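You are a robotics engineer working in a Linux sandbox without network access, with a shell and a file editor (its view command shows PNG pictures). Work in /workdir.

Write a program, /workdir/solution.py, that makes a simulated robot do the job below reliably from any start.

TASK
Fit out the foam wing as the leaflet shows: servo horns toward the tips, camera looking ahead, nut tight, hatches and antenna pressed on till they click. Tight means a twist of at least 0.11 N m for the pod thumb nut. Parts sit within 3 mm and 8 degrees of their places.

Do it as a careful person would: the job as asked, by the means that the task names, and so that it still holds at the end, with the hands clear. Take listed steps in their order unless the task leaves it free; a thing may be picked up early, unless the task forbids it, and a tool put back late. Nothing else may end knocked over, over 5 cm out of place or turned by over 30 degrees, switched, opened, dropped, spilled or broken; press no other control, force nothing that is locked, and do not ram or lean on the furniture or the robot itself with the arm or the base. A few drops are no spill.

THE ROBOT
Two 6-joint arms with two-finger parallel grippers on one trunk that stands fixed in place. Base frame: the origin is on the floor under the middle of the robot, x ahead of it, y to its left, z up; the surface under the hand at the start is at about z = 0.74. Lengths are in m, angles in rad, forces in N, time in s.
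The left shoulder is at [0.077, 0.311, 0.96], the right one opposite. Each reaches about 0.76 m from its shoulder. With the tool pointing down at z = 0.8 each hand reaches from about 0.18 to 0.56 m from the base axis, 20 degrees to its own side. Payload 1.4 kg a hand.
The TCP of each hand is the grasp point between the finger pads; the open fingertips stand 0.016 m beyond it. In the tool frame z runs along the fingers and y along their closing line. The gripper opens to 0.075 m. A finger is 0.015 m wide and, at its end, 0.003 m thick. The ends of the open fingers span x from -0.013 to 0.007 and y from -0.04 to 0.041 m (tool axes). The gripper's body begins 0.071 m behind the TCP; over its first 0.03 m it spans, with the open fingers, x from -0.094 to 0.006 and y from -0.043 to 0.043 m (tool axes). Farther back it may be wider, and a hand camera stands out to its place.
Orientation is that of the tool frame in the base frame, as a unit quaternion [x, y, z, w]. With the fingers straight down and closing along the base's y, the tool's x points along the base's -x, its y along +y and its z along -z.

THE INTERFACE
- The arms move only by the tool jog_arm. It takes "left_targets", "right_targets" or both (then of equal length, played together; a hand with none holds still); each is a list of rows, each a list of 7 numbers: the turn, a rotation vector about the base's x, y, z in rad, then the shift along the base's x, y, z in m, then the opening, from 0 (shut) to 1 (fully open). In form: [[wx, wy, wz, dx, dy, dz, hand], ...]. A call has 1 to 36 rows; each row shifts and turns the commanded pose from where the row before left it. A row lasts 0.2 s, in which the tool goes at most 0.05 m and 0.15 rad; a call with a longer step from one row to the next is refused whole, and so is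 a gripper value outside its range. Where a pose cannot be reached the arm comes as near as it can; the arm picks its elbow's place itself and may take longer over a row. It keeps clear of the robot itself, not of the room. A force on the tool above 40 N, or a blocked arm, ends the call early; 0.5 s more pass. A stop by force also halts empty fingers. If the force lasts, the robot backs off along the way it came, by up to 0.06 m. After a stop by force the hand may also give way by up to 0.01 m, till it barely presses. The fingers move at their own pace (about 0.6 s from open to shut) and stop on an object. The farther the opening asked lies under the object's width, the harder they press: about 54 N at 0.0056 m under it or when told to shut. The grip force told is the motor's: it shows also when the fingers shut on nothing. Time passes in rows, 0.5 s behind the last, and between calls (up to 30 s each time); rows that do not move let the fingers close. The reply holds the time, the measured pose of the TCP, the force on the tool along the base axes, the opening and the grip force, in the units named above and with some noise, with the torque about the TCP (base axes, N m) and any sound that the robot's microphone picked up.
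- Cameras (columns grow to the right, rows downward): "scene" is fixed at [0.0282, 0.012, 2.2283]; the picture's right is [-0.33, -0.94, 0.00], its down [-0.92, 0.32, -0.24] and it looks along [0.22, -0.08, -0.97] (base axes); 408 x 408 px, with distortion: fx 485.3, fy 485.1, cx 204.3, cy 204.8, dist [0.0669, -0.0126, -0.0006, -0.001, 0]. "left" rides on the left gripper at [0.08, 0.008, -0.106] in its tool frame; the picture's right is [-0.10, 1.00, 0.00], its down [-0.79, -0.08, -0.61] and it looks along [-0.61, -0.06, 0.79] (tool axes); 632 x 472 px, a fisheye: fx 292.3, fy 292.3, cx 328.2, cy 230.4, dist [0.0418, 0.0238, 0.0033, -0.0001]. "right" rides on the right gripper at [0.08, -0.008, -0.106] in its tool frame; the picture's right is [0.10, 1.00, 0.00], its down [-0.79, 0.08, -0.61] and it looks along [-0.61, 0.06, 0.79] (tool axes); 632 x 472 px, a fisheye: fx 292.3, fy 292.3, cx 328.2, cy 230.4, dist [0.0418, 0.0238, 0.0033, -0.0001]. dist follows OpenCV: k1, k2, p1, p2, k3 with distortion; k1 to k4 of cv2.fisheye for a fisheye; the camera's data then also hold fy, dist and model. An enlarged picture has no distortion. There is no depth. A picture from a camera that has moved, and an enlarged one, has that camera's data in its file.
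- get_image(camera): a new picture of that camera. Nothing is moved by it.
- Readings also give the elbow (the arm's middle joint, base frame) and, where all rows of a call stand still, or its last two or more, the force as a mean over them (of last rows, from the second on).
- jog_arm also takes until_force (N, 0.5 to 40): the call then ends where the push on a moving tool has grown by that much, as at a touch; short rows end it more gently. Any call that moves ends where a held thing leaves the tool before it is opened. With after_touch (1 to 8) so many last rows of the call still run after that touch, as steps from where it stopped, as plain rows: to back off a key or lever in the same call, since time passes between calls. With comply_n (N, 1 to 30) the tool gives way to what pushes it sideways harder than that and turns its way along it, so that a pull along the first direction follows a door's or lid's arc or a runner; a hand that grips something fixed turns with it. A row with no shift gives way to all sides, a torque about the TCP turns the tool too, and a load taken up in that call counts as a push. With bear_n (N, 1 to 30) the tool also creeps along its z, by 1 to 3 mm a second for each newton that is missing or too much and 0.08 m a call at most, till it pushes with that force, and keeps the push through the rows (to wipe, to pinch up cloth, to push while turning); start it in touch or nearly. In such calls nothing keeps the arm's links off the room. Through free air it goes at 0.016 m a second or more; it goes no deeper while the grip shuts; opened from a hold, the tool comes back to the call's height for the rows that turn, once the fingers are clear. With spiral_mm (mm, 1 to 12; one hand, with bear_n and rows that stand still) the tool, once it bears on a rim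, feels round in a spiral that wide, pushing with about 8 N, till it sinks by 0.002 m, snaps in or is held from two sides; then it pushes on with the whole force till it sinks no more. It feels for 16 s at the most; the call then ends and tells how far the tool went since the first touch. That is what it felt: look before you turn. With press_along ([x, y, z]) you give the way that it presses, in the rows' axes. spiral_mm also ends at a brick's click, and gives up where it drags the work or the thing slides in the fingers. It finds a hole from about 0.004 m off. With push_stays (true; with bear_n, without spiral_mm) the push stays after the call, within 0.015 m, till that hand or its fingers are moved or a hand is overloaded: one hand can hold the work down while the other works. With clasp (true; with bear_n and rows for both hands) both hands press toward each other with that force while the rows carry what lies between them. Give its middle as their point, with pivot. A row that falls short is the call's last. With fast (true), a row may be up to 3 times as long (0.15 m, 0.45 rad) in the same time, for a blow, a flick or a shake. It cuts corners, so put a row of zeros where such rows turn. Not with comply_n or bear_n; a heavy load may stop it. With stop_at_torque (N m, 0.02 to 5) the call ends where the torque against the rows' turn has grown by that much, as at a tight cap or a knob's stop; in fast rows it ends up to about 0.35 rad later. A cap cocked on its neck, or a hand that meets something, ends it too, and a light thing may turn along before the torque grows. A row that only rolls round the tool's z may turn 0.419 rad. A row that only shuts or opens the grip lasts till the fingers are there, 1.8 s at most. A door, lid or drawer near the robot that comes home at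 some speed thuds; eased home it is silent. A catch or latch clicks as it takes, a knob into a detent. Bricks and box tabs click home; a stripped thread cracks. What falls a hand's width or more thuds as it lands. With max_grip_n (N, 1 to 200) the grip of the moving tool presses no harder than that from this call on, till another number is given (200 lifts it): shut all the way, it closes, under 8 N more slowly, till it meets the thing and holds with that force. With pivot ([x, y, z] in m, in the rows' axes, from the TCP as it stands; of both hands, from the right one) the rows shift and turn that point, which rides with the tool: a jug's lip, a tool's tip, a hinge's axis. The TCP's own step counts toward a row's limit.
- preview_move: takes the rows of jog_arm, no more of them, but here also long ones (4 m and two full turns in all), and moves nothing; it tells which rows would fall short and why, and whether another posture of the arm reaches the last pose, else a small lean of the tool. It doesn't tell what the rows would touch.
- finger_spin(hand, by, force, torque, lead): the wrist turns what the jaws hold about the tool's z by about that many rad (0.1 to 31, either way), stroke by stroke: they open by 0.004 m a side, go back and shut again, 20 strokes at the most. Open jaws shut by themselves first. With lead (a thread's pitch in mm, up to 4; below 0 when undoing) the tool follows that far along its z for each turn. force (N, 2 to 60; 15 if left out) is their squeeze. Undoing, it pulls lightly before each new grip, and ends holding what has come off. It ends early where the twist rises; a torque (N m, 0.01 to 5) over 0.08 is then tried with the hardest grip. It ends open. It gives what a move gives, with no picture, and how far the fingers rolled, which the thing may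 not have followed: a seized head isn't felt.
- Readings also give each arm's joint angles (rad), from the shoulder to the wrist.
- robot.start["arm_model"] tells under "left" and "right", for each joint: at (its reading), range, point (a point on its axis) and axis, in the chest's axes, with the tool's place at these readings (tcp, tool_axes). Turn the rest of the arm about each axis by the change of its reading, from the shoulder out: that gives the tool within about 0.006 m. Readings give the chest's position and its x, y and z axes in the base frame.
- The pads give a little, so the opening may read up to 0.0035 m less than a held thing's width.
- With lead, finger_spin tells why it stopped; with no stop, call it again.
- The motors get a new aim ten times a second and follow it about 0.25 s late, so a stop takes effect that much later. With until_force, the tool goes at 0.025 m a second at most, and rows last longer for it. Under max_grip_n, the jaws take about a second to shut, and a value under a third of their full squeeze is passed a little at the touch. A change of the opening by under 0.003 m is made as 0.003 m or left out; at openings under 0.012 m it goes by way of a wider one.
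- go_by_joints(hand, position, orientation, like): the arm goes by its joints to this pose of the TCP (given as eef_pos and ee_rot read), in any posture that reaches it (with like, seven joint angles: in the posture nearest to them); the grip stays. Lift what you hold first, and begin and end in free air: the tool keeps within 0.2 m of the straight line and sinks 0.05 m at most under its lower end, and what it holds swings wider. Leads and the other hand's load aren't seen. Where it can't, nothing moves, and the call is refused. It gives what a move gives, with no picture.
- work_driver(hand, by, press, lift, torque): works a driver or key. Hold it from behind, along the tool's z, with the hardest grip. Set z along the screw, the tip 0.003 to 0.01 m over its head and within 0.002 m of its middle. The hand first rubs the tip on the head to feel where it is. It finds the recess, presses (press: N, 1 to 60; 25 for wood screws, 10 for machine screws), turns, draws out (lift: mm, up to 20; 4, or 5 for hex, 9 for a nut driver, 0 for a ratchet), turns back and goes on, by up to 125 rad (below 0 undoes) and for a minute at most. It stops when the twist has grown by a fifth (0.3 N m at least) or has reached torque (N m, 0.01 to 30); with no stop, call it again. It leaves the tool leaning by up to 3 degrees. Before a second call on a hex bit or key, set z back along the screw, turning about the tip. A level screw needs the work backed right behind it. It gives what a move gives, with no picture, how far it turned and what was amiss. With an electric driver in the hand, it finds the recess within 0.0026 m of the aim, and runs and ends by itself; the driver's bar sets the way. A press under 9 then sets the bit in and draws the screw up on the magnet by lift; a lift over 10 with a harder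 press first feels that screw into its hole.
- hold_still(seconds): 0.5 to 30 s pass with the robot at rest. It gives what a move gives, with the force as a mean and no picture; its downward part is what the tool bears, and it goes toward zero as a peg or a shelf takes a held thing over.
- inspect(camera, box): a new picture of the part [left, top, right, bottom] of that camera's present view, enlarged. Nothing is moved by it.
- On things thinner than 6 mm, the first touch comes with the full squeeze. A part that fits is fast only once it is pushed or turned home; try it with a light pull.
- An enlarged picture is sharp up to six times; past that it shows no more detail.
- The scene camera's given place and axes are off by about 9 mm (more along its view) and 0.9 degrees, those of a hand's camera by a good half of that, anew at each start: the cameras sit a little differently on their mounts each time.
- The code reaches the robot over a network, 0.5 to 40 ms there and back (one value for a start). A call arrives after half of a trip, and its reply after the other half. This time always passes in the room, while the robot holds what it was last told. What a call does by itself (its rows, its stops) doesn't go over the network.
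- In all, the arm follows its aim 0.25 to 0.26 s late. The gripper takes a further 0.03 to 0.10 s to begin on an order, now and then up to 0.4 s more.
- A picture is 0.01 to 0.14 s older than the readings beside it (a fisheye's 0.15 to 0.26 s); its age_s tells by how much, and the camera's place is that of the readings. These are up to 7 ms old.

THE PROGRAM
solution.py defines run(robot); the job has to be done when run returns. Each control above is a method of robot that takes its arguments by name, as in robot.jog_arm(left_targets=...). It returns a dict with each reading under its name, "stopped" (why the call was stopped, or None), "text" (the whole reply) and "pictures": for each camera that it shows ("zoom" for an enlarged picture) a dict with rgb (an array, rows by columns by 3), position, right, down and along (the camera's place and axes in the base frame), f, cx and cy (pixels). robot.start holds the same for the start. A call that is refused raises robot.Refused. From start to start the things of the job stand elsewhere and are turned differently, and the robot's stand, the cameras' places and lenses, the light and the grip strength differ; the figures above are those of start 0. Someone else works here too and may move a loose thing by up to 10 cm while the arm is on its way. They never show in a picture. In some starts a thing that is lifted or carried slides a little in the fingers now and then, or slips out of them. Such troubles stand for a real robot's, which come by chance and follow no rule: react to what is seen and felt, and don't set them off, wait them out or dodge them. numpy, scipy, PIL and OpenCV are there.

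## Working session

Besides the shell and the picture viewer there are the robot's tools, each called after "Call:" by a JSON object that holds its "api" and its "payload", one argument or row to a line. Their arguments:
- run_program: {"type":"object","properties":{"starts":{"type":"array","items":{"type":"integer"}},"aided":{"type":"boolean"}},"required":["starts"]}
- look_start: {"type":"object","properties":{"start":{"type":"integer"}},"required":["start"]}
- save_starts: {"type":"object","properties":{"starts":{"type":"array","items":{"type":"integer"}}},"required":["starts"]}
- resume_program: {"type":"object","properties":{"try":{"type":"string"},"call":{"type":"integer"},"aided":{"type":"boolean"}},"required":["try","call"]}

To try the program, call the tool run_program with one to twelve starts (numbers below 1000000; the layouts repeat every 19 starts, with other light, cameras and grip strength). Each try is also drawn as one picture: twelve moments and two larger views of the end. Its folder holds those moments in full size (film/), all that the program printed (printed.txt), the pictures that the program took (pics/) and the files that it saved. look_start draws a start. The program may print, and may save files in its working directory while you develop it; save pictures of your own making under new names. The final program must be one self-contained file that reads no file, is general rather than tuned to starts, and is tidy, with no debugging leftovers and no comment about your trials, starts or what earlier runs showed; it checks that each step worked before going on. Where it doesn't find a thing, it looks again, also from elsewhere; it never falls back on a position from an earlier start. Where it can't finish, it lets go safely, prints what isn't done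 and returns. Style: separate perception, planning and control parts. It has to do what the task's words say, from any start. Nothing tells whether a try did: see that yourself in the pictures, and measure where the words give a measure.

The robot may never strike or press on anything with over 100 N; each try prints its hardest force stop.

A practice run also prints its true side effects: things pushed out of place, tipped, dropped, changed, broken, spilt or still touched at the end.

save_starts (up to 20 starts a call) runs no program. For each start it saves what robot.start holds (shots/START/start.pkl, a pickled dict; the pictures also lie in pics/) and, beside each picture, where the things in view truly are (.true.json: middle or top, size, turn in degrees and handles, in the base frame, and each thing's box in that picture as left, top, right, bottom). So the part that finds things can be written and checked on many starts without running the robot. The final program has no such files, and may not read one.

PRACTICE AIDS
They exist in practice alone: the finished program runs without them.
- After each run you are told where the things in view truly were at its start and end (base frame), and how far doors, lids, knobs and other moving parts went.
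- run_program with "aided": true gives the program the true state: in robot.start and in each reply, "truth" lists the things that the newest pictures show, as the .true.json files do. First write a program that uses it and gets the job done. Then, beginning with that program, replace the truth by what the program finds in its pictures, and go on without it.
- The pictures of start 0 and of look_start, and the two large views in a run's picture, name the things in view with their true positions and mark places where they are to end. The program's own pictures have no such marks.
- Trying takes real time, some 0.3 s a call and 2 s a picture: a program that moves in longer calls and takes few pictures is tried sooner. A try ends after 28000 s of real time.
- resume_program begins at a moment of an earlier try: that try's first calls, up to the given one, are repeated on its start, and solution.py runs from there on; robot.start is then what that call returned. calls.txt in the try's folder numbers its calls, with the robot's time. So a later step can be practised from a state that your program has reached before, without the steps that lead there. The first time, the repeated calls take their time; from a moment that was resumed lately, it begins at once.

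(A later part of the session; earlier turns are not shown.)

```bash
cd /workdir; cat src/j_arm.py; cat src/h_arm.py
```

```text
# ======================================================================================
# Control: the arms and their cameras
# ======================================================================================


class Trouble(Exception):
    """A step did not work as planned."""


class Rig:
    """The robot, with what is known of it and of the scene."""

    def __init__(self, robot):
        self.robot, self.reply, self.clicks = robot, robot.start, 0
        chest = np.array(robot.start["chest position"])
        kinematics = {hand: Kinematics(robot.start["arm_model"][hand], chest) for hand in HANDS}
        mounts = {hand: inv(tool_pose(robot.start, hand)) @ camera_pose(robot.start["pictures"][hand]) for hand in HANDS}
        self.calibration = Calibration(kinematics, dict(mounts), ["wing"] + [tray.name for tray in TRAYS.values()])
        self.scene = Scene(self.calibration, mounts)
        self.planner = Planner(self.scene)
        self.arms = {hand: Arm(self, hand, Picture(robot.start["pictures"][hand])) for hand in HANDS}

    def call(self, control, **arguments):
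        try:
            reply = getattr(self.robot, control)(**arguments)
        except self.robot.Refused as refusal:
            raise Trouble(f"{control} was refused: {refusal}") from refusal
        if "left_eef_pos" in reply:
            self.reply = reply
        self.clicks += any("heard" in line and ("click" in line or "snap" in line) for line in reply["text"].splitlines())
        return reply


class Arm:
    """One arm.  Poses are true ones; the calibration turns them into what the motors read."""
    ROW_SHIFT, ROW_TURN, MOST_ROWS = 45.0, 0.14, 36

    def __init__(self, rig, hand, lens):
        self.rig, self.hand, self.lens = rig, hand, lens
        self.opening = FULL_OPENING     # as last asked for
        self.grip_width = 0.0           # of what the fingers hold

    @property
    def other(self):
        return next(arm for arm in self.rig.arms.values() if arm is not self)

    @property
    def read(self):
        return tool_pose(self.rig.reply, self.hand)

    @property
    def tool(self):
        return self.rig.calibration.tool(self.hand, self.read)

    @property
    def width(self):
        return 1000 * self.rig.reply[f"{self.hand}_gripper_width"]

    @property
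    def force(self):
        return np.array(self.rig.reply[f"{self.hand}_contact_force"])

    def as_obstacles(self):
        part = self.rig.scene.load(self.hand)
        load = [(part.kind.shape, self.tool @ part.frame)] if part else []
        return arm_obstacles(self.rig.calibration.kinematics[self.hand], self.tool, self.width) + load

    def jog(self, steps, **options):
        """Sends steps (shift, rotation vector) as rows; tells why they were stopped, if they were."""
        rows = [[*map(float, step[3:]), *(float(value) / 1000 for value in step[:3]), self.opening / FULL_OPENING] for step in steps]
        for first in range(0, len(rows), self.MOST_ROWS):
            reply = self.rig.call("jog_arm", **{f"{self.hand}_targets": rows[first:first + self.MOST_ROWS]}, **options)
            self.mind_load()
            if reply["stopped"]:
                return reply["stopped"]
        return None

    def mind_load(self):
        part = self.rig.scene.load(self.hand)
        if part and self.width < max(0.4 * self.grip_width, self.grip_width - 12):
            self.rig.scene.lose(part, self.tool[:3, 3])
            raise Trouble(f"the {part.name} slipped out of the fingers")

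    def steps_through(self, tools, stride, swing):
        """Even steps from where the arm is through a list of poses."""
        reads = np.array([self.read, *self.rig.calibration.reading(self.hand, np.array(tools))])
        turns = Rotation.from_matrix(reads[:, :3, :3])
        effort = np.maximum(np.linalg.norm(np.diff(reads[:, :3, 3], axis=0), axis=1) / stride,
                            (turns[1:] * turns[:-1].inv()).magnitude() / swing)
        along = np.r_[0, np.cumsum(effort + 1e-6)]
        marks = np.linspace(0, along[-1], math.ceil(along[-1]) + 1)
        places, turns = np.c_[[np.interp(marks, along, column) for column in reads[:, :3, 3].T]].T, Slerp(along, turns)(marks)
        return np.c_[np.diff(places, axis=0), (turns[1:] * turns[:-1].inv()).as_rotvec()]

    def move(self, *tools, stride=ROW_SHIFT, swing=ROW_TURN, **options):
        return self.jog(self.steps_through(tools, stride, swing), **options)

    def settle(self, tool, tolerance, tries=3):
        """Corrects the arm's place until the fingertips are within a tolerance of where they should be."""
        for _ in range(tries):
            distance, angle = gap(self.tool @ shift(0, 0, TIP), tool @ shift(0, 0, TIP))
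            if distance < tolerance and angle < 0.02 * tolerance:
                break
            self.move(tool)

    def route(self, goal):
        return self.rig.planner.route(self.hand, self.tool, goal, max(self.width, self.opening), self.other.as_obstacles())

    def travel(self, goal):
        """Goes to a pose by a route that is clear of everything."""
        if max(gap(self.tool, goal) * np.array([1, 100])) < 4:
            return
        route = self.route(goal)
        if route is None:
            raise Trouble(f"there is no free way for the {self.hand} arm")
        stopped = self.move(*route)
        if stopped or max(gap(self.tool, goal) * np.array([1, 100])) > 25:
            raise Trouble(f"the {self.hand} arm did not arrive: {stopped or 'it fell short'}")

    def park(self):
        if gap(self.tool, goal := self.rig.planner.parking(self.hand))[0] > 20:
            self.travel(goal)

    def set_opening(self, opening, **options):
        self.opening = float(np.clip(opening, 0, FULL_OPENING))
        self.jog([np.zeros(6)], **options)

    def press_down(self, force):
        """Presses straight down until the force is reached; tells whether something clicked."""
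        clicks = self.rig.clicks
        self.jog([np.r_[0, 0, -5, 0, 0, 0]] * math.ceil(force * 0.6 + 2), until_force=force)
        self.rig.calibration.shake(self.hand)
        return self.rig.clicks > clicks

    def feel_in(self, force):
        """Feels a held part onto its post and presses it; tells whether something clicked."""
        clicks = self.rig.clicks
        self.jog([np.zeros(6)] * 8, bear_n=force, spiral_mm=3)
        self.press_down(2)
        return self.rig.clicks > clicks

    def rolls(self, way, tool=None):
        return self.rig.planner.rolls(self.hand, self.tool if tool is None else tool, way, self.width, self.other.as_obstacles())

    def shoot(self, *focuses):
        """A picture, and an enlarged one of each (point, radius)."""
        time.sleep(0.35)        # pictures are older than the readings
        shots = [self.rig.call("get_image", camera=self.hand)["pictures"][self.hand]]
        back = inv(self.rig.calibration.camera(self.hand, self.read))
        for point, radius in focuses:
            local = apply(back, point)
            if self.lens.holds(local):
                half = int(np.clip(radius / self.lens.pixel_size(local), 53, 200))
                centre = np.clip(self.lens.project(local), half, self.lens.size - half).astype(int)
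                box = [*(centre - half).tolist(), *(centre + half).tolist()]
                shots.insert(0, self.rig.call("inspect", camera=self.hand, box=box)["pictures"]["zoom"])
        return shots

    def look(self, *focuses):
        return self.rig.scene.observe(self.hand, self.shoot(*focuses), self.width, self.other.as_obstacles())

    def look_at(self, point, distance, focuses, used=(), along=-Z):
        """Goes to where the camera sees a point well and looks; gives None if there is no such place."""
        others = self.other.as_obstacles()
        choices = [self.rig.planner.viewpoint(self.hand, point, distance * farther, others, used, along) + (farther,)
                   for farther in (1, 1.25, 1.6, 2)]
        for _, tool, _ in sorted(choices, key=lambda choice: choice[0] + 2.5 * choice[2]):
            if tool is not None and self.route(tool) is not None:
                self.travel(tool)
                return self.look(*focuses)
        return None

    def rise(self, height, way=Z):
        goal = shift(*height * way) @ self.tool
        for _ in range(3):
            self.move(goal, stride=15)
            if (goal - self.tool)[:3, 3] @ way < 12:
                break
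# ======================================================================================
# Planning: what an arm can reach and what it would touch
# ======================================================================================

DOWNWARD = pose(rotation=np.diag([-1.0, 1, -1]))


class Kinematics:
    """An arm with a turning base, three pitch joints in one plane, a side tilt and a roll.
    The methods also take stacks of poses or of joint angles."""

    def __init__(self, model, chest):
        moving = [0, 1, 3, 4, 5, 6]
        points = (np.array(model["point"])[moving] + chest) * 1000
        axes, at = np.array(model["axis"])[moving], np.array(model["at"])[moving]
        tcp = (np.array(model["tcp"]) + chest) * 1000
        self.base = np.r_[points[0, :2], points[1, 2]]
        self.shoulder = np.linalg.norm(points[1] - self.base)
        upper, fore = points[2] - points[1], points[3] - points[2]
        self.upper, self.fore = np.linalg.norm(upper), np.linalg.norm(fore)
        self.wrist = np.linalg.norm(np.cross(points[4] - points[3], axes[4]))
        centre = points[5] + (points[4] - points[5]) @ axes[5] * axes[5]
        self.centre = np.array(model["tool_axes"]) @ (centre - tcp)      # where tilt and roll axes meet
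        self.elbow_offset = at[2] - np.arccos(unit(upper) @ unit(fore))
        self.limits = np.array(model["range"])[moving]
        self.limits[0], self.limits[2, 0] = (-2.4, 2.4), self.elbow_offset + 0.2

    def angles(self, tool):
        """The joint angles for a pose.  Where that is too far away, the elbow is straight."""
        centre = tool[..., :3, 3] + tool[..., :3, :3] @ self.centre - self.base
        yaw = np.arctan2(centre[..., 1], centre[..., 0])
        out, side = level_axes(yaw)
        pitch = np.arctan2(dot(tool[..., :3, 2], out), tool[..., 2, 2]) % (2 * np.pi)
        radial = dot(centre, out) - self.shoulder - self.wrist * np.sin(pitch)
        height = centre[..., 2] - self.wrist * np.cos(pitch)
        cosine = (radial ** 2 + height ** 2 - self.upper ** 2 - self.fore ** 2) / (2 * self.upper * self.fore)
        bend = np.arccos(np.clip(cosine, -1, 1))
        lift = np.arctan2(radial, height) - np.arctan2(self.fore * np.sin(bend), self.upper + self.fore * np.cos(bend))
        elbow, tilt_axis = bend + self.elbow_offset, leaning(out, pitch + np.pi / 2)
        return np.stack([yaw, lift, elbow, pitch - lift - elbow, np.arccos(np.clip(dot(tool[..., :3, 2], side), -1, 1)),
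                         -np.arctan2(dot(tool[..., :3, 1], tilt_axis), dot(tool[..., :3, 0], tilt_axis))], -1)

    def margin(self, angles):
        """How far the joints are from their limits; a straight elbow is shunned most, as it moves in jerks."""
        return np.minimum((angles - self.limits[:, 0]) * (1, 1, 0.55, 1, 1, 1), self.limits[:, 1] - angles).min(-1)

    def joints(self, angles):
        """A point on each joint's axis, and the axes."""
        yaw, lift, bend, wrist, tilt, _ = np.moveaxis(angles, -1, 0)
        out, side = level_axes(yaw)
        pitch = lift + bend + wrist
        shoulder = self.base + self.shoulder * out
        elbow = shoulder + self.upper * leaning(out, lift)
        wrist = elbow + self.fore * leaning(out, lift + bend - self.elbow_offset)
        centre = wrist + self.wrist * leaning(out, pitch)
        roll_axis = np.sin(tilt)[..., None] * leaning(out, pitch) + np.cos(tilt)[..., None] * side
        return (np.stack([self.base + 0 * out, shoulder, elbow, wrist, centre, centre], -2),
                np.stack([Z + 0 * out, side, side, side, leaning(out, pitch + np.pi / 2), roll_axis], -2))

    def tool(self, angles):
        points, axes = self.joints(angles)
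        z, roll = axes[..., 5, :], angles[..., 5:]
        x = np.cos(roll) * axes[..., 4, :] + np.sin(roll) * np.cross(z, axes[..., 4, :])
        result = np.zeros(angles.shape[:-1] + (4, 4)) + np.eye(4)
        result[..., :3, :3] = np.stack([x, np.cross(z, x), z], -1)
        result[..., :3, 3] = points[..., 5, :] - result[..., :3, :3] @ self.centre
        return result

    def screws(self, tool):
        """One column for each joint: the small step in the base frame that a turn of it makes."""
        points, axes = self.joints(self.angles(tool))
        return np.vstack([np.cross(points, axes).T, axes.T])

    def links(self, tool):
        """Centres of spheres of LINK_RADIUS that cover the forearm and the wrist."""
        points, _ = self.joints(self.angles(tool))
        return np.array([[1, 0, 0], [0.75, 0.25, 0], [0.5, 0.5, 0], [0.25, 0.75, 0], [0, 1, 0], [0, 0, 1]]) @ points[..., 2:5, :]


def level_axes(yaw):
    cosine, sine = np.cos(yaw), np.sin(yaw)
    return np.stack([cosine, sine, 0 * yaw], -1), np.stack([-sine, cosine, 0 * yaw], -1)


def leaning(out, angle):
    """The direction that leans from upright toward `out` by an angle."""
    return np.sin(angle)[..., None] * out + np.cos(angle)[..., None] * Z


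LINK_RADIUS = 48.0


@functools.lru_cache(maxsize=64)
def hand_spheres(opening):
    """Rows of (x, y, z, radius) in the tool's frame that cover the fingers, the gripper and its camera."""
    sections, rows = np.array(FINGER_SECTIONS)[::-1].T, []
    for z in (16, 14.5, 12, 9, 5, 0, -5, -12, -20, -30, -42, -55, -66):
        back, inner, outer = (np.interp(z, sections[0], column) for column in sections[1:])
        for x in np.linspace(back, 4 if z == TIP else 5.6, math.ceil((5.6 - back) / (3.5 if z >= 5 else 9)) + 1):
            rows += [(x, sign * (opening / 2 + y), z, 0) for y in (inner, outer) for sign in (1, -1)]
    rows += [(x, y, -84, 20) for x in (-80, -56, -32, -8) for y in (-30, 0, 30)]
    rows += [(-44, 0, z, 42) for z in (-125, -160)] + [(88, 0, -116, 30), (45, 0, -128, 22), (10, 0, -135, 22)]
    return np.array(rows)


def carried(tools, points):
    """Points of the tool's frame in the base frame, for a stack of poses."""
    return points @ np.swapaxes(tools[..., :3, :3], -1, -2) + tools[..., None, :3, 3]


def arm_obstacles(kinematics, tool, opening):
    """An arm as a list of (shape, pose)."""
    links = kinematics.links(tool)
    centres = [*links, *np.linspace(kinematics.base, links[0], 4, endpoint=False)]
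    return [(fingers(round(opening)), tool), (HAND_BACK, tool)] + [(LINK, shift(*centre)) for centre in centres]


HAND_BACK = Shape([box(-82, -6, -38, 38, -200, -101, "black"), box(-6, 112, -24, 24, -150, -92, "black")], spacing=1000)
LINK = Shape([lathe([(44, -72), (75, -31), (75, 31), (44, 72)], "black", sides=8)], spacing=1000)


class Obstacles:
    """The table and some shapes on or over it."""

    def __init__(self, things):
        self.things = list(things)

    def plus(self, things):
        return Obstacles(self.things + list(things))

    def room(self, centres, radii, enough):
        """For each set of spheres in a stack, the least gap to anything, up to `enough`."""
        points, radii = centres.reshape(-1, 3), np.broadcast_to(radii, centres.shape[:-1]).ravel()
        room = np.minimum(points[:, 2] - radii - TABLE, enough)
        low, high = points - (radii + enough)[:, None], points + (radii + enough)[:, None]
        lowest, highest = low.min(0), high.max(0)
        for shape, frame in self.things:
            corners = apply(frame, shape.corners)
            if np.any(corners.min(0) > highest) or np.any(corners.max(0) < lowest):
                continue
            near = np.flatnonzero(low[:, 2] < corners[:, 2].max())
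            near = near[np.all((low[near] < corners.max(0)) & (high[near] > corners.min(0)), 1)]
            local = apply(inv(frame), points[near])
            for solid in shape.solids:
                outside = np.maximum(solid.low - local, local - solid.high).max(1)
                close = np.flatnonzero(outside - radii[near] < room[near])
                distance = np.maximum((local[close] @ solid.normals.T - solid.offsets).max(1), outside[close])
                room[near[close]] = np.minimum(room[near[close]], distance - radii[near[close]])
        return room.reshape(centres.shape[:-1]).min(-1)

    def room_for_arm(self, kinematics, tools, opening, enough, load=None):
        """The same for an arm in a stack of poses; `load` is the (shape, pose in the tool) of what it holds."""
        spheres = hand_spheres(round(opening, 1))
        if load:
            spheres = np.vstack([spheres, np.pad(apply(load[1], load[0].skin), ((0, 0), (0, 1)))])
        centres = np.concatenate([carried(tools, spheres[:, :3]), kinematics.links(tools)], -2)
        return self.room(centres, np.r_[spheres[:, 3], [LINK_RADIUS] * 6], enough)
```

```bash
cd /workdir; cat src/i_plan.py
```

```text
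# ======================================================================================
# Planning: grasps, ways to bring a part to its seat, routes and viewpoints
# ======================================================================================

RAISES = np.array([0, 4, 9, 16, 26, 40.0])      # heights over a grasp at which the hand must be free
LEAST_ROOM = 1.2
GRAZING = -1.5          # the room left where fingertips may touch what a part lies on
CRUISE_ROOM = 25.0
LEAST_MARGIN = 0.07
TIP_DOWN = DOWNWARD @ shift(0, 0, -TIP)         # an upright tool with its fingertips at the origin
NUT_OPENING, SOCKET_OPENING = 26, 28
CORNER_DEPTH = 4.0      # how much deeper than its middle a part's lowest corner goes into a pocket


@dataclass
class Grasps:
    """Poses of the tool in a part's frame that share their orientation, each with a cost."""
    tools: np.ndarray
    costs: np.ndarray
    width: float


def grasps_toward(kind, grip, closing, approach):
    """Grasps of a pair of faces from one direction, at several places and depths."""
    rotation = np.array([np.cross(closing, approach), closing, approach]).T
    size = np.array(grip.high, float) - grip.low
    narrow = np.sort(np.delete(size, grip.axis))[0]
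    spans = [[low + length / 2] if axis == grip.axis else np.arange(low + 0.25, low + length, 0.5)
             for axis, (low, length) in enumerate(zip(grip.low, size))]
    face = np.stack(np.meshgrid(*spans), -1).reshape(-1, 3) @ rotation
    sections, spare = np.array(FINGER_SECTIONS)[::-1].T, max(np.ptp(face[:, 0]) - 11, 0) / 2
    tools, costs = [], []
    for aside in np.linspace(-spare, spare, 2 * min(math.ceil(spare / 4), 3) + 1) + face[:, 0].mean():
        x = face[:, 0] - aside - 1
        first = face[np.abs(x + 1) < 4, 2].min()
        for bite in (3, 4.5, 6, 8, 11, 15):
            z = face[:, 2] - first - bite + TIP
            held = face[(z < TIP) & (z > -5) & (x < 5) & (x > np.interp(z, sections[0], sections[1]))]
            depth = min(len(held) / 4 / min(narrow, 12), bite)
            if depth > 2.4:
                lever = rotation @ held.mean(0) - kind.centre
                tools.append(pose(rotation @ (aside + 1, face[0, 1], first + bite - TIP), rotation))
                costs.append(0.6 * (5 / depth) ** 2 + 0.5 * np.linalg.norm(lever) / kind.shape.extent + lever[:2] @ lever[:2] / 15 ** 2)
    free = kind.shape.clearance(carried(np.array(tools), hand_spheres(size[grip.axis] + 1)[:, :3]).reshape(-1, 3))
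    free = (free.reshape(len(tools), -1) - hand_spheres(0)[:, 3]).min(1) > 0
    order = [number for number in np.argsort(costs) if free[number]]
    return Grasps(np.array(tools)[order], np.array(costs)[order], size[grip.axis]) if order else None


@functools.lru_cache(maxsize=None)
def grasp_families(name):
    """All grasps of a kind of part, less those that only repeat another one by its symmetry."""
    kind, families = KINDS[name], []
    for grip, sign, angle in itertools.product(kind.grips, (1, -1), np.arange(24) * 15 * DEG):
        closing = sign * np.eye(3)[grip.axis]
        approach = turn(closing, angle)[:3, :3] @ np.roll(closing, 1)
        repeats = any(np.allclose((symmetry @ family.tools[0])[:3, 1:3].T, (closing, approach), atol=0.01)
                      for symmetry in kind.symmetries[1:] for family in families)
        if not repeats and (family := grasps_toward(kind, grip, closing, approach)):
            families.append(family)
    return families


def raised(tools, heights, way=Z):
    """The poses moved along a direction by each of the heights; this adds an axis to the stack."""
    result = np.repeat(tools[..., None, :, :], len(heights), -3)
    result[..., :3, 3] += np.outer(heights, way)
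    return result


def way_out(tool):
    """The steepest direction in which open fingers slide off a part."""
    return unit(Z - tool[2, 1] * tool[:3, 1])


def tipped(kind, frame, tool):
    """The move that tips a part onto an edge, from which it falls back, so that its tool leans less."""
    corners, centre, way = apply(frame, kind.shape.corners), apply(frame, kind.centre), unit(tool[:3, 2] * (1, 1, 0))
    floor = corners[:, 2].min()
    base = ((corners[corners[:, 2] < floor + 1.5] - centre) @ way).max()
    move = shift(*centre) @ turn(np.cross(Z, way), min(0.75 * math.atan2(base, centre[2] - floor), 30 * DEG)) @ shift(*-centre)
    return shift(0, 0, floor - apply(move, corners)[:, 2].min()) @ move


@dataclass
class Hold:
    """How a hand takes or leaves a part at one place."""
    hand: str
    frame: np.ndarray       # the part's pose
    symmetry: np.ndarray    # the turn of the part that the grasp refers to
    grasp: np.ndarray
    width: float
    opening: float
    offset: np.ndarray      # takes the part from its pose to where it is let go
    least_room: float

    @property
    def tool(self):
        return self.offset @ self.frame @ self.symmetry @ self.grasp

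    @property
    def short(self):
        """How far over its seat the part is let go."""
        return self.offset[2, 3]


@dataclass
class Carry:
    """One way of a part: to a seat, or else to a stop on the table."""
    cost: float = np.inf
    take: Hold = None
    leave: Hold = None
    seat: Seat = None


class Site:
    """Rates the grasps with which a hand can take or leave a part in a given pose."""

    def __init__(self, calibration, hand, kind, families, frame, obstacles, taking, seat=None, least_room=LEAST_ROOM):
        self.calibration, self.hand, self.kind, self.families = calibration, hand, kind, families
        self.frame, self.obstacles, self.taking, self.seat, self.least_room = frame, obstacles, taking, seat, least_room
        self.symmetries, self.rated = kind.symmetries if kind else [np.eye(4)], {}
        frames = frame @ np.array(self.symmetries)
        self.bounds = self.reach_cost(frames[:, None] @ np.array([family.tools[0] for family in families]), 0.1)
        self.bound = self.bounds.min(0)

    def reach_cost(self, tools, leniency=0.0):
        margin = self.calibration.margin(self.hand, raised(tools, RAISES[[0, -1]])).min(-1) + leniency
        tilt, skew_grip = np.arccos(np.clip(-tools[..., 2, 2], -1, 1)), np.abs(tools[..., 2, 1])
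        cost = 0.8 * (tilt / (45 * DEG)) ** 2 + 40 * np.maximum(0.3 - margin, 0) ** 2 + 2 * skew_grip
        fits = (margin > (LEAST_MARGIN if self.taking or self.least_room > 0 else -0.03)) & (skew_grip < 0.6) & (tilt < 80 * DEG)
        if self.seat:
            lean = -np.sign(tools[..., 2, 0]) * tilt / DEG
            fits &= (lean > self.seat.leans[0]) & (lean < self.seat.leans[1])
        return np.where(fits, cost, np.inf)

    def options(self, width, tool):
        """The (opening, offset of letting go, cost) to choose from."""
        if self.taking:
            return [(max(width + 2 * slack, 12), np.eye(4), 0) for slack in (4.5, 2.8)]
        if self.seat:
            heights = np.linspace(0, self.seat.caught, 1 + math.ceil(self.seat.caught / 1.8))
            offsets = [(shift(0, 0, height), 0.5 * height / self.seat.caught) for height in heights]
        else:
            offsets = [(np.eye(4), 0), (shift(0, 0, 5), 1.7)]
            offsets += [(shift(0, 0, 2) @ tipped(self.kind, self.frame, tool), 1.5)] if tool[2, 2] > -0.8 else []
        return [(max(width + 4, 12), *entry) for entry in offsets]

    def rate(self, number):
        """For each grasp of a family its cost here and the hold that has this cost."""
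        if number not in self.rated:
            family = self.families[number]
            costs, holds = np.full(len(family.tools), np.inf), [None] * len(family.tools)
            for index in np.argsort(self.bounds[:, number])[:8]:
                if self.bounds[index, number] + 0.3 >= costs.min():
                    break
                symmetry = self.symmetries[index]
                for opening, offset, extra in self.options(family.width, self.frame @ symmetry @ family.tools[0]):
                    tools = offset @ self.frame @ symmetry @ family.tools
                    cost = self.reach_cost(tools) + extra
                    cost[cost < costs] += self.room_cost(tools[cost < costs], opening, family.width)
                    for better in np.flatnonzero(cost < costs):
                        costs[better] = cost[better]
                        holds[better] = Hold(self.hand, self.frame, symmetry, family.tools[better], family.width, opening, offset,
                                             self.least_room)
            self.rated[number] = costs, holds
        return self.rated[number]

    def room_cost(self, tools, opening, width):
        if not len(tools):
            return 0
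        kinematics = self.calibration.kinematics[self.hand]
        room = self.obstacles.room_for_arm(kinematics, tools, opening, 4)
        if (free := room > self.least_room).any():
            sweep = raised(tools[free], RAISES[1:], way_out(tools[0]))
            room[free] = np.minimum(room[free], self.obstacles.room_for_arm(kinematics, sweep, opening, 4).min(-1))
        room = np.minimum(room, (opening - width) / 2) if self.taking else room
        return np.where(room > self.least_room, (4 - room) ** 2 / 7, np.inf)

    def least(self, number):
        return (self.rate(number)[0] + self.families[number].costs).min()

    def least_with(self, extras, limit):
        """The least cost here, if it is under a limit, with an extra cost for each family."""
        best = np.inf
        for number in np.argsort(self.bound + extras):
            if self.bound[number] + extras[number] < min(best, limit):
                best = min(best, self.least(number) + extras[number])
        return best


def best_carry(source, target, limit=np.inf):
    """The cheapest carry from one site to another that costs less than `limit`."""
    best = Carry(limit)
    bounds = source.bound + target.bound + [family.costs[0] for family in source.families]
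    for number in np.argsort(bounds):
        if bounds[number] >= best.cost:
            break
        if source.least(number) + target.bound[number] < best.cost:
            (take_costs, takes), (leave_costs, leaves) = source.rate(number), target.rate(number)
            costs = take_costs + leave_costs + source.families[number].costs
            if costs.min() < best.cost:
                best = Carry(costs.min(), takes[costs.argmin()], leaves[costs.argmin()], target.seat)
    return best if best.take else Carry()


def cheapest(carries):
    return min(carries, key=lambda carry: carry.cost, default=Carry())


def way_in(seat, corner):
    """The (offset from the seat, lean) through which a part comes to the mouth of its seat.  Into a
    pocket it dips with one corner, which is then pushed into the pocket's corner; over a slot it is
    swept until one end drops in."""
    half = KINDS[seat.kind].shape.solids[0].high[:2]
    if seat.fit == "pocket":
        dip = np.minimum((CORNER_DEPTH / 2 - corner * np.array(seat.rise) / 2) / (half - 1), 15 * DEG)
        offsets = [(-2 * corner, 9), (-2 * corner, 4), (-2 * corner, 1.5), (2 * corner, 1)]
    elif seat.fit == "slot":
        along = np.array([seat.kind == "fin", seat.kind == "spar"])
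        dip, lead = 3 * DEG * along, -corner * np.where(along, 4, 2)
        offsets = [(lead, 9), (lead, 3), (lead, -0.5), (3 * corner, -3)]
    else:
        dip, offsets = (0, 0), [(np.zeros(2), height) for height in (9, 4, 1.5)]
    lean = np.r_[-corner[1] * dip[1], corner[0] * dip[0], 0]
    return [(np.r_[aside, seat.rim + height], lean) for aside, height in offsets]


class Planner:
    """Chooses hands, grasps, stops and routes for the scene as it is known."""
    DETOUR = 2.5        # what setting a part down on the way costs

    def __init__(self, scene):
        self.scene, self.calibration = scene, scene.calibration

    def obstacles(self, *left_out):
        return Obstacles(self.scene.furniture() + self.scene.lying(*left_out))

    def sites(self, part, frame, obstacles, taking, seat=None, least_room=LEAST_ROOM):
        return [Site(self.calibration, hand, part.kind, grasp_families(part.name), frame, obstacles, taking, seat, least_room)
                for hand in HANDS]

    def plan(self, part, seat):
        """The first carry of the cheapest way to bring a lying part to its seat."""
        obstacles = self.obstacles(part)
        sources = self.sites(part, self.scene.where(part), obstacles, True)
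        targets = self.sites(part, self.scene.wing @ seat.frame, obstacles, False, seat)
        best = cheapest(map(best_carry, sources, targets))
        if best.cost > 2 * self.DETOUR:
            best = cheapest([best, self.by_way_of_stop(part, seat, sources, targets, best.cost - self.DETOUR)])
        if not best.take:
            sources = self.sites(part, self.scene.where(part), obstacles, True, least_room=GRAZING)
            best = self.by_way_of_stop(part, seat, sources, targets, np.inf)
        return best

    def still_fits(self, part, hold):
        """A planned hold, moved to where the part has now been seen; None if the fingers have no room there."""
        frame = self.scene.where(part)
        frame = frame @ nearest_symmetry(part.kind, frame, hold.frame)
        moved = replace(hold, frame=frame)
        sweep = raised(moved.tool, RAISES, way_out(moved.tool))
        room = self.obstacles(part).room_for_arm(self.calibration.kinematics[hold.hand], sweep, hold.opening, 4).min()
        distance, angle = gap(frame, hold.frame)
        reached = self.calibration.margin(hold.hand, moved.tool) > LEAST_MARGIN / 2
        return moved if distance < 15 and angle < 12 * DEG and reached and room > hold.least_room - 0.8 else None

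    def leaving(self, part, width, frame, obstacles, seat=None):
        """The (cost, hold) with which a part, as it is now held, can be left in a pose."""
        family = Grasps(inv(part.frame)[None], np.zeros(1), width)
        costs, holds = Site(self.calibration, part.bearer, part.kind, [family], frame, obstacles, False, seat, -0.5).rate(0)
        return costs[0], holds[0]

    def put_aside(self, part, width):
        """A hold with which a part, as it is now held, can be set down somewhere; or None."""
        obstacles = self.obstacles()
        stops = self.table_stops(part, obstacles, 3) + ([] if part.taken_from is None else [(part.taken_from, 0.6)])
        for spot, angle in itertools.product(self.free_spots(part, obstacles)[:4], range(0, 360, 45)):
            frame = turn(Z, angle * DEG) @ DOWNWARD @ part.frame        # on a corner, to fall over as it will
            lowest = min(apply(frame, part.kind.shape.corners)[:, 2].min(), -TIP)
            stops.append((shift(*(spot - apply(frame, part.kind.centre))[:2], TABLE - lowest) @ frame, 3))
        choices = [self.leaving(part, width, frame, obstacles) + (extra,) for frame, extra in stops]
        return min(choices, key=lambda choice: choice[0] + 3 * choice[2], default=(0, None))[1]

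    def table_stops(self, part, obstacles, count):
< truncated lines 285-295 >
...l = ConvexHull(corners[corners[:, 2] < TABLE + 30, :2]).equations
        spots = table_grid(TABLE + 0.0, 15).reshape(-1, 3)
        spots = spots[(spots[:, :2] @ hull[:, :2].T + hull[:, 2]).max(1) < 10]
        radius = min(np.linalg.norm((part.kind.shape.corners - part.kind.spot)[:, :2], axis=1).max(), 30) + 12
        rings = np.vstack([circle(0, 0, 6, share * radius, 16) for share in (0.3, 0.65, 1)])
        spots = spots[obstacles.room(spots[:, None] + rings, 0, 5) > 4.9]
        reach = np.max([np.linalg.norm(spots - kinematics.base, axis=1) for kinematics in self.calibration.kinematics.values()], 0)
        chosen = []
        for spot in spots[np.argsort(reach + 3 * np.maximum(270 - spots[:, 0], 0))]:
            if len(chosen) < 8 and all(np.linalg.norm(spot - other) > 55 for other in chosen):
                chosen.append(spot)
        return chosen

    def by_way_of_stop(self, part, seat, sources, targets, limit):
        """A carry to a stop from which further carries lead to the seat.  A fin, which does not stand
        by itself, can stop in the other fin's socket."""
        obstacles = self.obstacles(part)
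        stops = [(frame, extra + 3 * (part.name == "fin"), None) for frame, extra in self.table_stops(part, obstacles, 8)]
        stops += [(self.scene.wing @ other.frame, 0, other) for other in SEATS if other.kind == part.name == "fin"
                  and other is not seat and all(fitted.seat is not other for fitted in self.scene.parts)]
        least = [[np.array([site.least(number) if bound < 6 else np.inf for number, bound in enumerate(site.bound)])
                  for site in ends] for ends in (sources, targets)]
        sites = [self.sites(part, frame, obstacles, False, socket) for frame, _, socket in stops]
        if not sites:
            return Carry()
        reach, extras = np.array([[site.bound for site in pair] for pair in sites]), np.array([stop[1] for stop in stops])
        into, onward = ((reach + ends).min((1, 2)) for ends in least)
        further = np.full(len(stops), np.inf)       # the least cost from a stop by way of more stops
        for _ in range(2):
            via = (reach + (extras + np.minimum(onward, further))[:, None, None]).min(0) + 2 * self.DETOUR
            further = (reach + via + [family.costs[0] for family in sources[0].families]).min((1, 2))
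        bounds, best = into + extras + np.minimum(onward, further), Carry(limit)
        for number in np.argsort(bounds)[:60]:
            if bounds[number] + 0.4 >= best.cost:
                break
            first = cheapest(map(best_carry, sources, sites[number]))
            if first.take:
                again, limit = self.sites(part, stops[number][0], obstacles, True), best.cost - first.cost
                rest = cheapest(best_carry(*ends, limit) for ends in zip(again, targets)).cost
                if further[number] < onward[number]:
                    rest = min(rest, *(site.least_with(costs, limit) for site, costs in zip(again, via)))
                first.cost += extras[number] + rest
                best = cheapest([best, first])
        return Carry(best.cost + self.DETOUR, best.take, best.leave, best.seat) if best.take else Carry()

    def pose_costs(self, hand, tools, opening, lift, others=()):
        """The costs of some poses of a tool that is to be free from `lift` over them."""
        kinematics = self.calibration.kinematics[hand]
        margin = self.calibration.margin(hand, raised(tools, RAISES[[0, -1]])).min(-1)
        room = self.obstacles().room_for_arm(kinematics, shift(0, 0, lift) @ tools, opening, 7)
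        distance = Obstacles(others).room_for_arm(kinematics, shift(0, 0, 30) @ tools, opening, 40)
        costs = 40 * np.maximum(0.3 - margin, 0) ** 2 + (7 - room) / 3 + (40 - distance) / 15
        return np.where((margin > LEAST_MARGIN) & (room > 2) & (distance > 12), costs, np.inf)

    def pointing(self, hand, point, turns):
        """Poses of a tool, for a list of (lean, roll) in degrees, whose shut fingertips lie on a point."""
        place = shift(*point) @ self.facing(hand, point)
        return np.array([place @ turn(Y, -lean * DEG) @ turn(Z, roll * DEG) @ TIP_DOWN for lean, roll in turns])

    def touch(self, point):
        """A hand and a pose of its tool, as upright as can be, whose shut fingertips lie on a point."""
        turns, choices = list(itertools.product((0, 10, 20, 30, 45), range(-90, 91, 30))), []
        costs = np.array([(tilt / 15) ** 2 + abs(roll) / 150 for tilt, roll in turns])
        for hand in HANDS:
            tools = self.pointing(hand, point, turns)
            choices += zip(costs + self.pose_costs(hand, tools, 0, 9), tools, itertools.repeat(hand))
        cost, tool, hand = min(choices, key=lambda choice: choice[0])
        return (hand, tool) if cost < np.inf else (None, None)

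    def nudge(self, part):
        """A hand, a pose of its tool with shut fingertips on a part that cannot be taken where it lies,
        and the shift by which it draws the part to a better place; or None."""
        frame, obstacles = self.scene.where(part), self.obstacles(part)
        skin, shifts = apply(frame, part.kind.shape.skin), []
        for angle, length in itertools.product(np.arange(12) * 30 * DEG, (20, 50, 90, 140)):
            way = length * np.array([math.cos(angle), math.sin(angle), 0])
            rooms = obstacles.room(skin + 3 * Z + np.linspace(0, 1, 8)[:, None, None] * way, 0, 2)
            if rooms[1:].min() >= min(rooms[0], 1):
                sites = self.sites(part, shift(*way) @ frame, obstacles, True)
                shifts.append((min(site.least_with(np.zeros(len(site.families)), 6) for site in sites) + length / 150, way))
        tops = skin[:, :2] * 0.7 + 0.3 * apply(frame, part.kind.centre)[:2]
        depths = [part.kind.shape.entries(apply(inv(frame), (*top, TABLE + 150)), -frame[2:3, :3]).min() for top in tops]
        tops = np.c_[tops, TABLE + 150 - np.array(depths)][np.isfinite(depths)]
        turns, best = list(itertools.product(range(0, 61, 10), range(-105, 106, 15))), (np.inf, None)
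        for cost, way in sorted(shifts, key=lambda pair: pair[0])[:4]:
            point = tops[(tops @ (unit(way) - Z)).argmax()]
            for hand in HANDS:
                tools = self.pointing(hand, point, turns)
                costs = sum(self.pose_costs(hand, shift(*share * way) @ tools, 0, 7) for share in (0, 0.5, 1))
                costs += np.array([tilt / 30 for tilt, _ in turns]) + 3 * cost
                best = min(best, (costs.min(), (hand, tools[costs.argmin()], way)), key=lambda pair: pair[0])
        return best[1]

    def facing(self, hand, point):
        """The turn that takes x to the direction from an arm's base to a point."""
        return turn(Z, math.atan2(*(point - self.calibration.kinematics[hand].base)[1::-1]))

    def rolls(self, hand, tool, way, opening, others):
        """The poses of a tool rolled round the stud, as far as it can go one way; 1 is the way that tightens."""
        axis, kinematics = self.scene.wing @ shift(STUD_X, 0, 0), self.calibration.kinematics[hand]
        tools = np.array([axis @ turn(Z, -way * angle * DEG) @ inv(axis) @ tool for angle in range(0, 221, 5)])
        obstacles = self.obstacles(*[part for part in self.scene.parts if part.name == "nut"])
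        room = obstacles.room_for_arm(kinematics, shift(0, 0, 4) @ tools, opening, 4)
        distance = Obstacles(others).room_for_arm(kinematics, shift(0, 0, 15) @ tools, opening, 12)
        free = (self.calibration.margin(hand, tools) > 0.16) & (room > 2) & (distance >= min(distance[0] - 1, 10))
        return tools[:max(np.argmin(np.r_[free, False]), 1)]

    def stroke(self, hand, height, others=()):
        """The poses through which a hand turns the nut, which stands at a height over its seat, in one go."""
        point = apply(self.scene.wing @ NUT_SEAT.frame, (0, 0, max(height, 0.8) + 4.5))
        tools = self.pointing(hand, point, [(15, 0), (24, 0), (33, 0)])
        strokes = [np.array([*self.rolls(hand, tool, -1, 20, others)[:0:-1], *self.rolls(hand, tool, 1, 20, others)]) for tool in tools]
        return max(strokes, key=lambda stroke: min(len(stroke), 30))

    def steadying(self, hand, others):
        """A pose in which a hand holds the wing by a fin's socket, as clear of some shapes as can be; or None."""
        ways = list(itertools.product((54, 79, 104), range(-45, 46, 15), (0, np.pi)))
        tools = [self.scene.wing @ shift(x, SIDE[hand] * 202, 16) @ turn(Y, lean * DEG) @ turn(Z, flip) @ TIP_DOWN for x, lean, flip in ways]
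        costs = self.pose_costs(hand, np.array(tools), SOCKET_OPENING, 2, others)
        costs += [(lean / 45) ** 2 + abs(x - 79) / 50 for x, lean, _ in ways]
        return tools[costs.argmin()] if costs.min() < np.inf else None

    def wing_goal(self):
        """Where the wing is to be slid so that all its seats are in reach; None if they are."""
        wing, base = self.scene.wing, self.calibration.kinematics["right"].base
        farthest = np.clip(base[0] + math.sqrt(max(490 ** 2 - (wing[1, 3] - base[1]) ** 2, 0)) - STUD_X, 345, 400)
        if 312 < wing[0, 3] < farthest and abs(heading(wing)) < 14 * DEG:
            return None
        middle = np.mean([frame[1, 3] for _, frame in self.scene.trays()]) if len(self.scene.trays()) == 2 else wing[1, 3]
        return shift(np.clip(wing[0, 3], 332, max(farthest - 25, 332)), np.clip(wing[1, 3], middle - 12, middle + 12), TABLE)

    def tray_goal(self, name):
        """Where a tray is to be slid so that its parts are clear of the robot's shelf; None if they are."""
        frame = self.calibration.place(name)
        middles = [apply(part.frame, part.kind.centre) for part in self.scene.parts if part.bearer == name]
        nearest = min((apply(frame, middle)[0] for middle in middles if np.all(np.abs(middle[:2]) < TRAY.high[:2])), default=np.inf)
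        return frame @ shift(38, 0, 0) if nearest < 208 else None

    def sliding(self, name, goal):
        """How a hand takes the wing by its fuselage, or a tray by its rim, and slides it to a pose."""
        start = self.calibration.place(name)
        if name == "wing":
            places = [shift(x, 0, 13) for x in ((-93, 88) if goal[0, 3] < start[0, 3] else (88, -93))]
            costs, width, leans = np.array([0, 2.0]), FUSELAGE_WIDTH, range(-45, 46, 15)
        else:
            places = [shift(x, y, TRAY_FLOOR + 1.4) for x in range(-120, 121, 30) for y in (-91.5, 91.5)]
            costs, width, leans = np.array([abs(place[0, 3] - 60) / 150 for place in places]), 3.0, [0]
        families = [Grasps(np.array(places) @ turn(Y, lean * DEG) @ turn(Z, flip) @ TIP_DOWN, costs, width)
                    for lean in leans for flip in (0, np.pi)]
        before = self.obstacles()
        with self.calibration.supposing(name, goal):
            after = self.obstacles()
        return cheapest(best_carry(*[Site(self.calibration, hand, None, families, frame, obstacles, True)
                                     for frame, obstacles in ((start, before), (goal, after))]) for hand in HANDS).take

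    def route(self, hand, start, goal, opening, others):
        """Poses that lead a hand and its load from start to goal clear of everything, or None."""
        kinematics, part = self.calibration.kinematics[hand], self.scene.load(hand)
        obstacles, load = self.obstacles().plus(others), part and (part.kind.shape, part.frame)
        ends = kinematics.angles(np.array([start, goal]))
        choices = [ends[:0]]
        for level in (TABLE + 110, TABLE + 160, TABLE + 220):
            lifted = np.array([shift(0, 0, max(level - end[2, 3], 0)) @ end for end in (start, goal)])
            choices.append(np.clip(kinematics.angles(lifted), *(kinematics.limits + (0.08, -0.08)).T))
        hub = kinematics.angles(shift(*kinematics.base + (340, 0, 0)) @ DOWNWARD)
        hubs = np.where([True, False, False, False, False, True], ends, hub)
        choices += [np.array([choices[2][0], *hubs, choices[2][1]]), hubs]
        best = (-np.inf, None)
        for vias in choices:
            corners = np.vstack([ends[0], vias, ends[1]])
            angles = np.vstack([corners[:1]] + [np.linspace(a, b, math.ceil(np.abs(b - a).max() / 0.05) + 1)[1:]
                                                for a, b in zip(corners, corners[1:])])
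            tools = kinematics.tool(angles)
            room = obstacles.room_for_arm(kinematics, tools, opening, CRUISE_ROOM, load)
            along = np.r_[0, np.cumsum(np.linalg.norm(np.diff(tools[:, :3, 3], axis=0), axis=1))]
            needed = np.minimum(min(room[0], 0.6 * room[0]) + 0.15 * along, 0.6 * room[-1] + 0.15 * (along[-1] - along))
            spare = (room - np.minimum(needed, CRUISE_ROOM - 1)).min()
            if spare >= 0:
                return np.array([*tools[1:-1], goal])
            if room.min() >= min(room[0], room[-1], 6) and spare > best[0]:
                best = spare, np.array([*tools[1:-1], goal])
        return best[1]

    def viewpoint(self, hand, target, distance, others, used=(), along=-Z):
        """A pose from which the hand's camera sees a point, about along the given direction and unlike
        the views used so far."""
        kinematics, mount = self.calibration.kinematics[hand], self.calibration.mounts[hand]
        bearing = math.atan2(*(target - kinematics.base)[1::-1])
        tools, costs = [], []
        for swing, pitch, slant in itertools.product(np.arange(-125, 126, 25), (-80, -60, -40, -20, 0, 15), (20, 40)):
            rotation = (turn(Z, bearing + swing * DEG) @ turn(Y, pitch * DEG) @ DOWNWARD)[:3, :3]
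            sight = rotation @ (-math.sin(slant * DEG), 0, math.cos(slant * DEG))
            tools.append(pose(target - distance * sight - rotation @ mount[:3, 3], rotation))
            alike = max((math.exp(-(np.linalg.norm(sight - other) / 0.45) ** 2) for other in used), default=0)
            costs.append(4 * (1 - sight @ along) + abs(swing) / 250 + abs(pitch) / 100 + 3 * alike)
        tools, part = np.array(tools), self.scene.load(hand)
        room = self.obstacles().plus(others).room_for_arm(kinematics, tools, FULL_OPENING, CRUISE_ROOM,
                                                          part and (part.kind.shape, part.frame))
        costs = np.where((self.calibration.margin(hand, tools) > 0.1) & (room >= CRUISE_ROOM), costs, np.inf)
        return (costs.min(), tools[costs.argmin()]) if np.isfinite(costs.min()) else (np.inf, None)

    def hemmed_in(self, hand, tool, opening):
        part = self.scene.load(hand)
        load = part and (part.kind.shape, part.frame)
        return self.obstacles().room_for_arm(self.calibration.kinematics[hand], tool, opening, 12, load) < 12

    def parking(self, hand):
        """Where a hand waits, out of the other's way."""
        return shift(*self.calibration.kinematics[hand].base) @ turn(Z, SIDE[hand] * 45 * DEG) @ shift(290, 0, 0) @ DOWNWARD
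```

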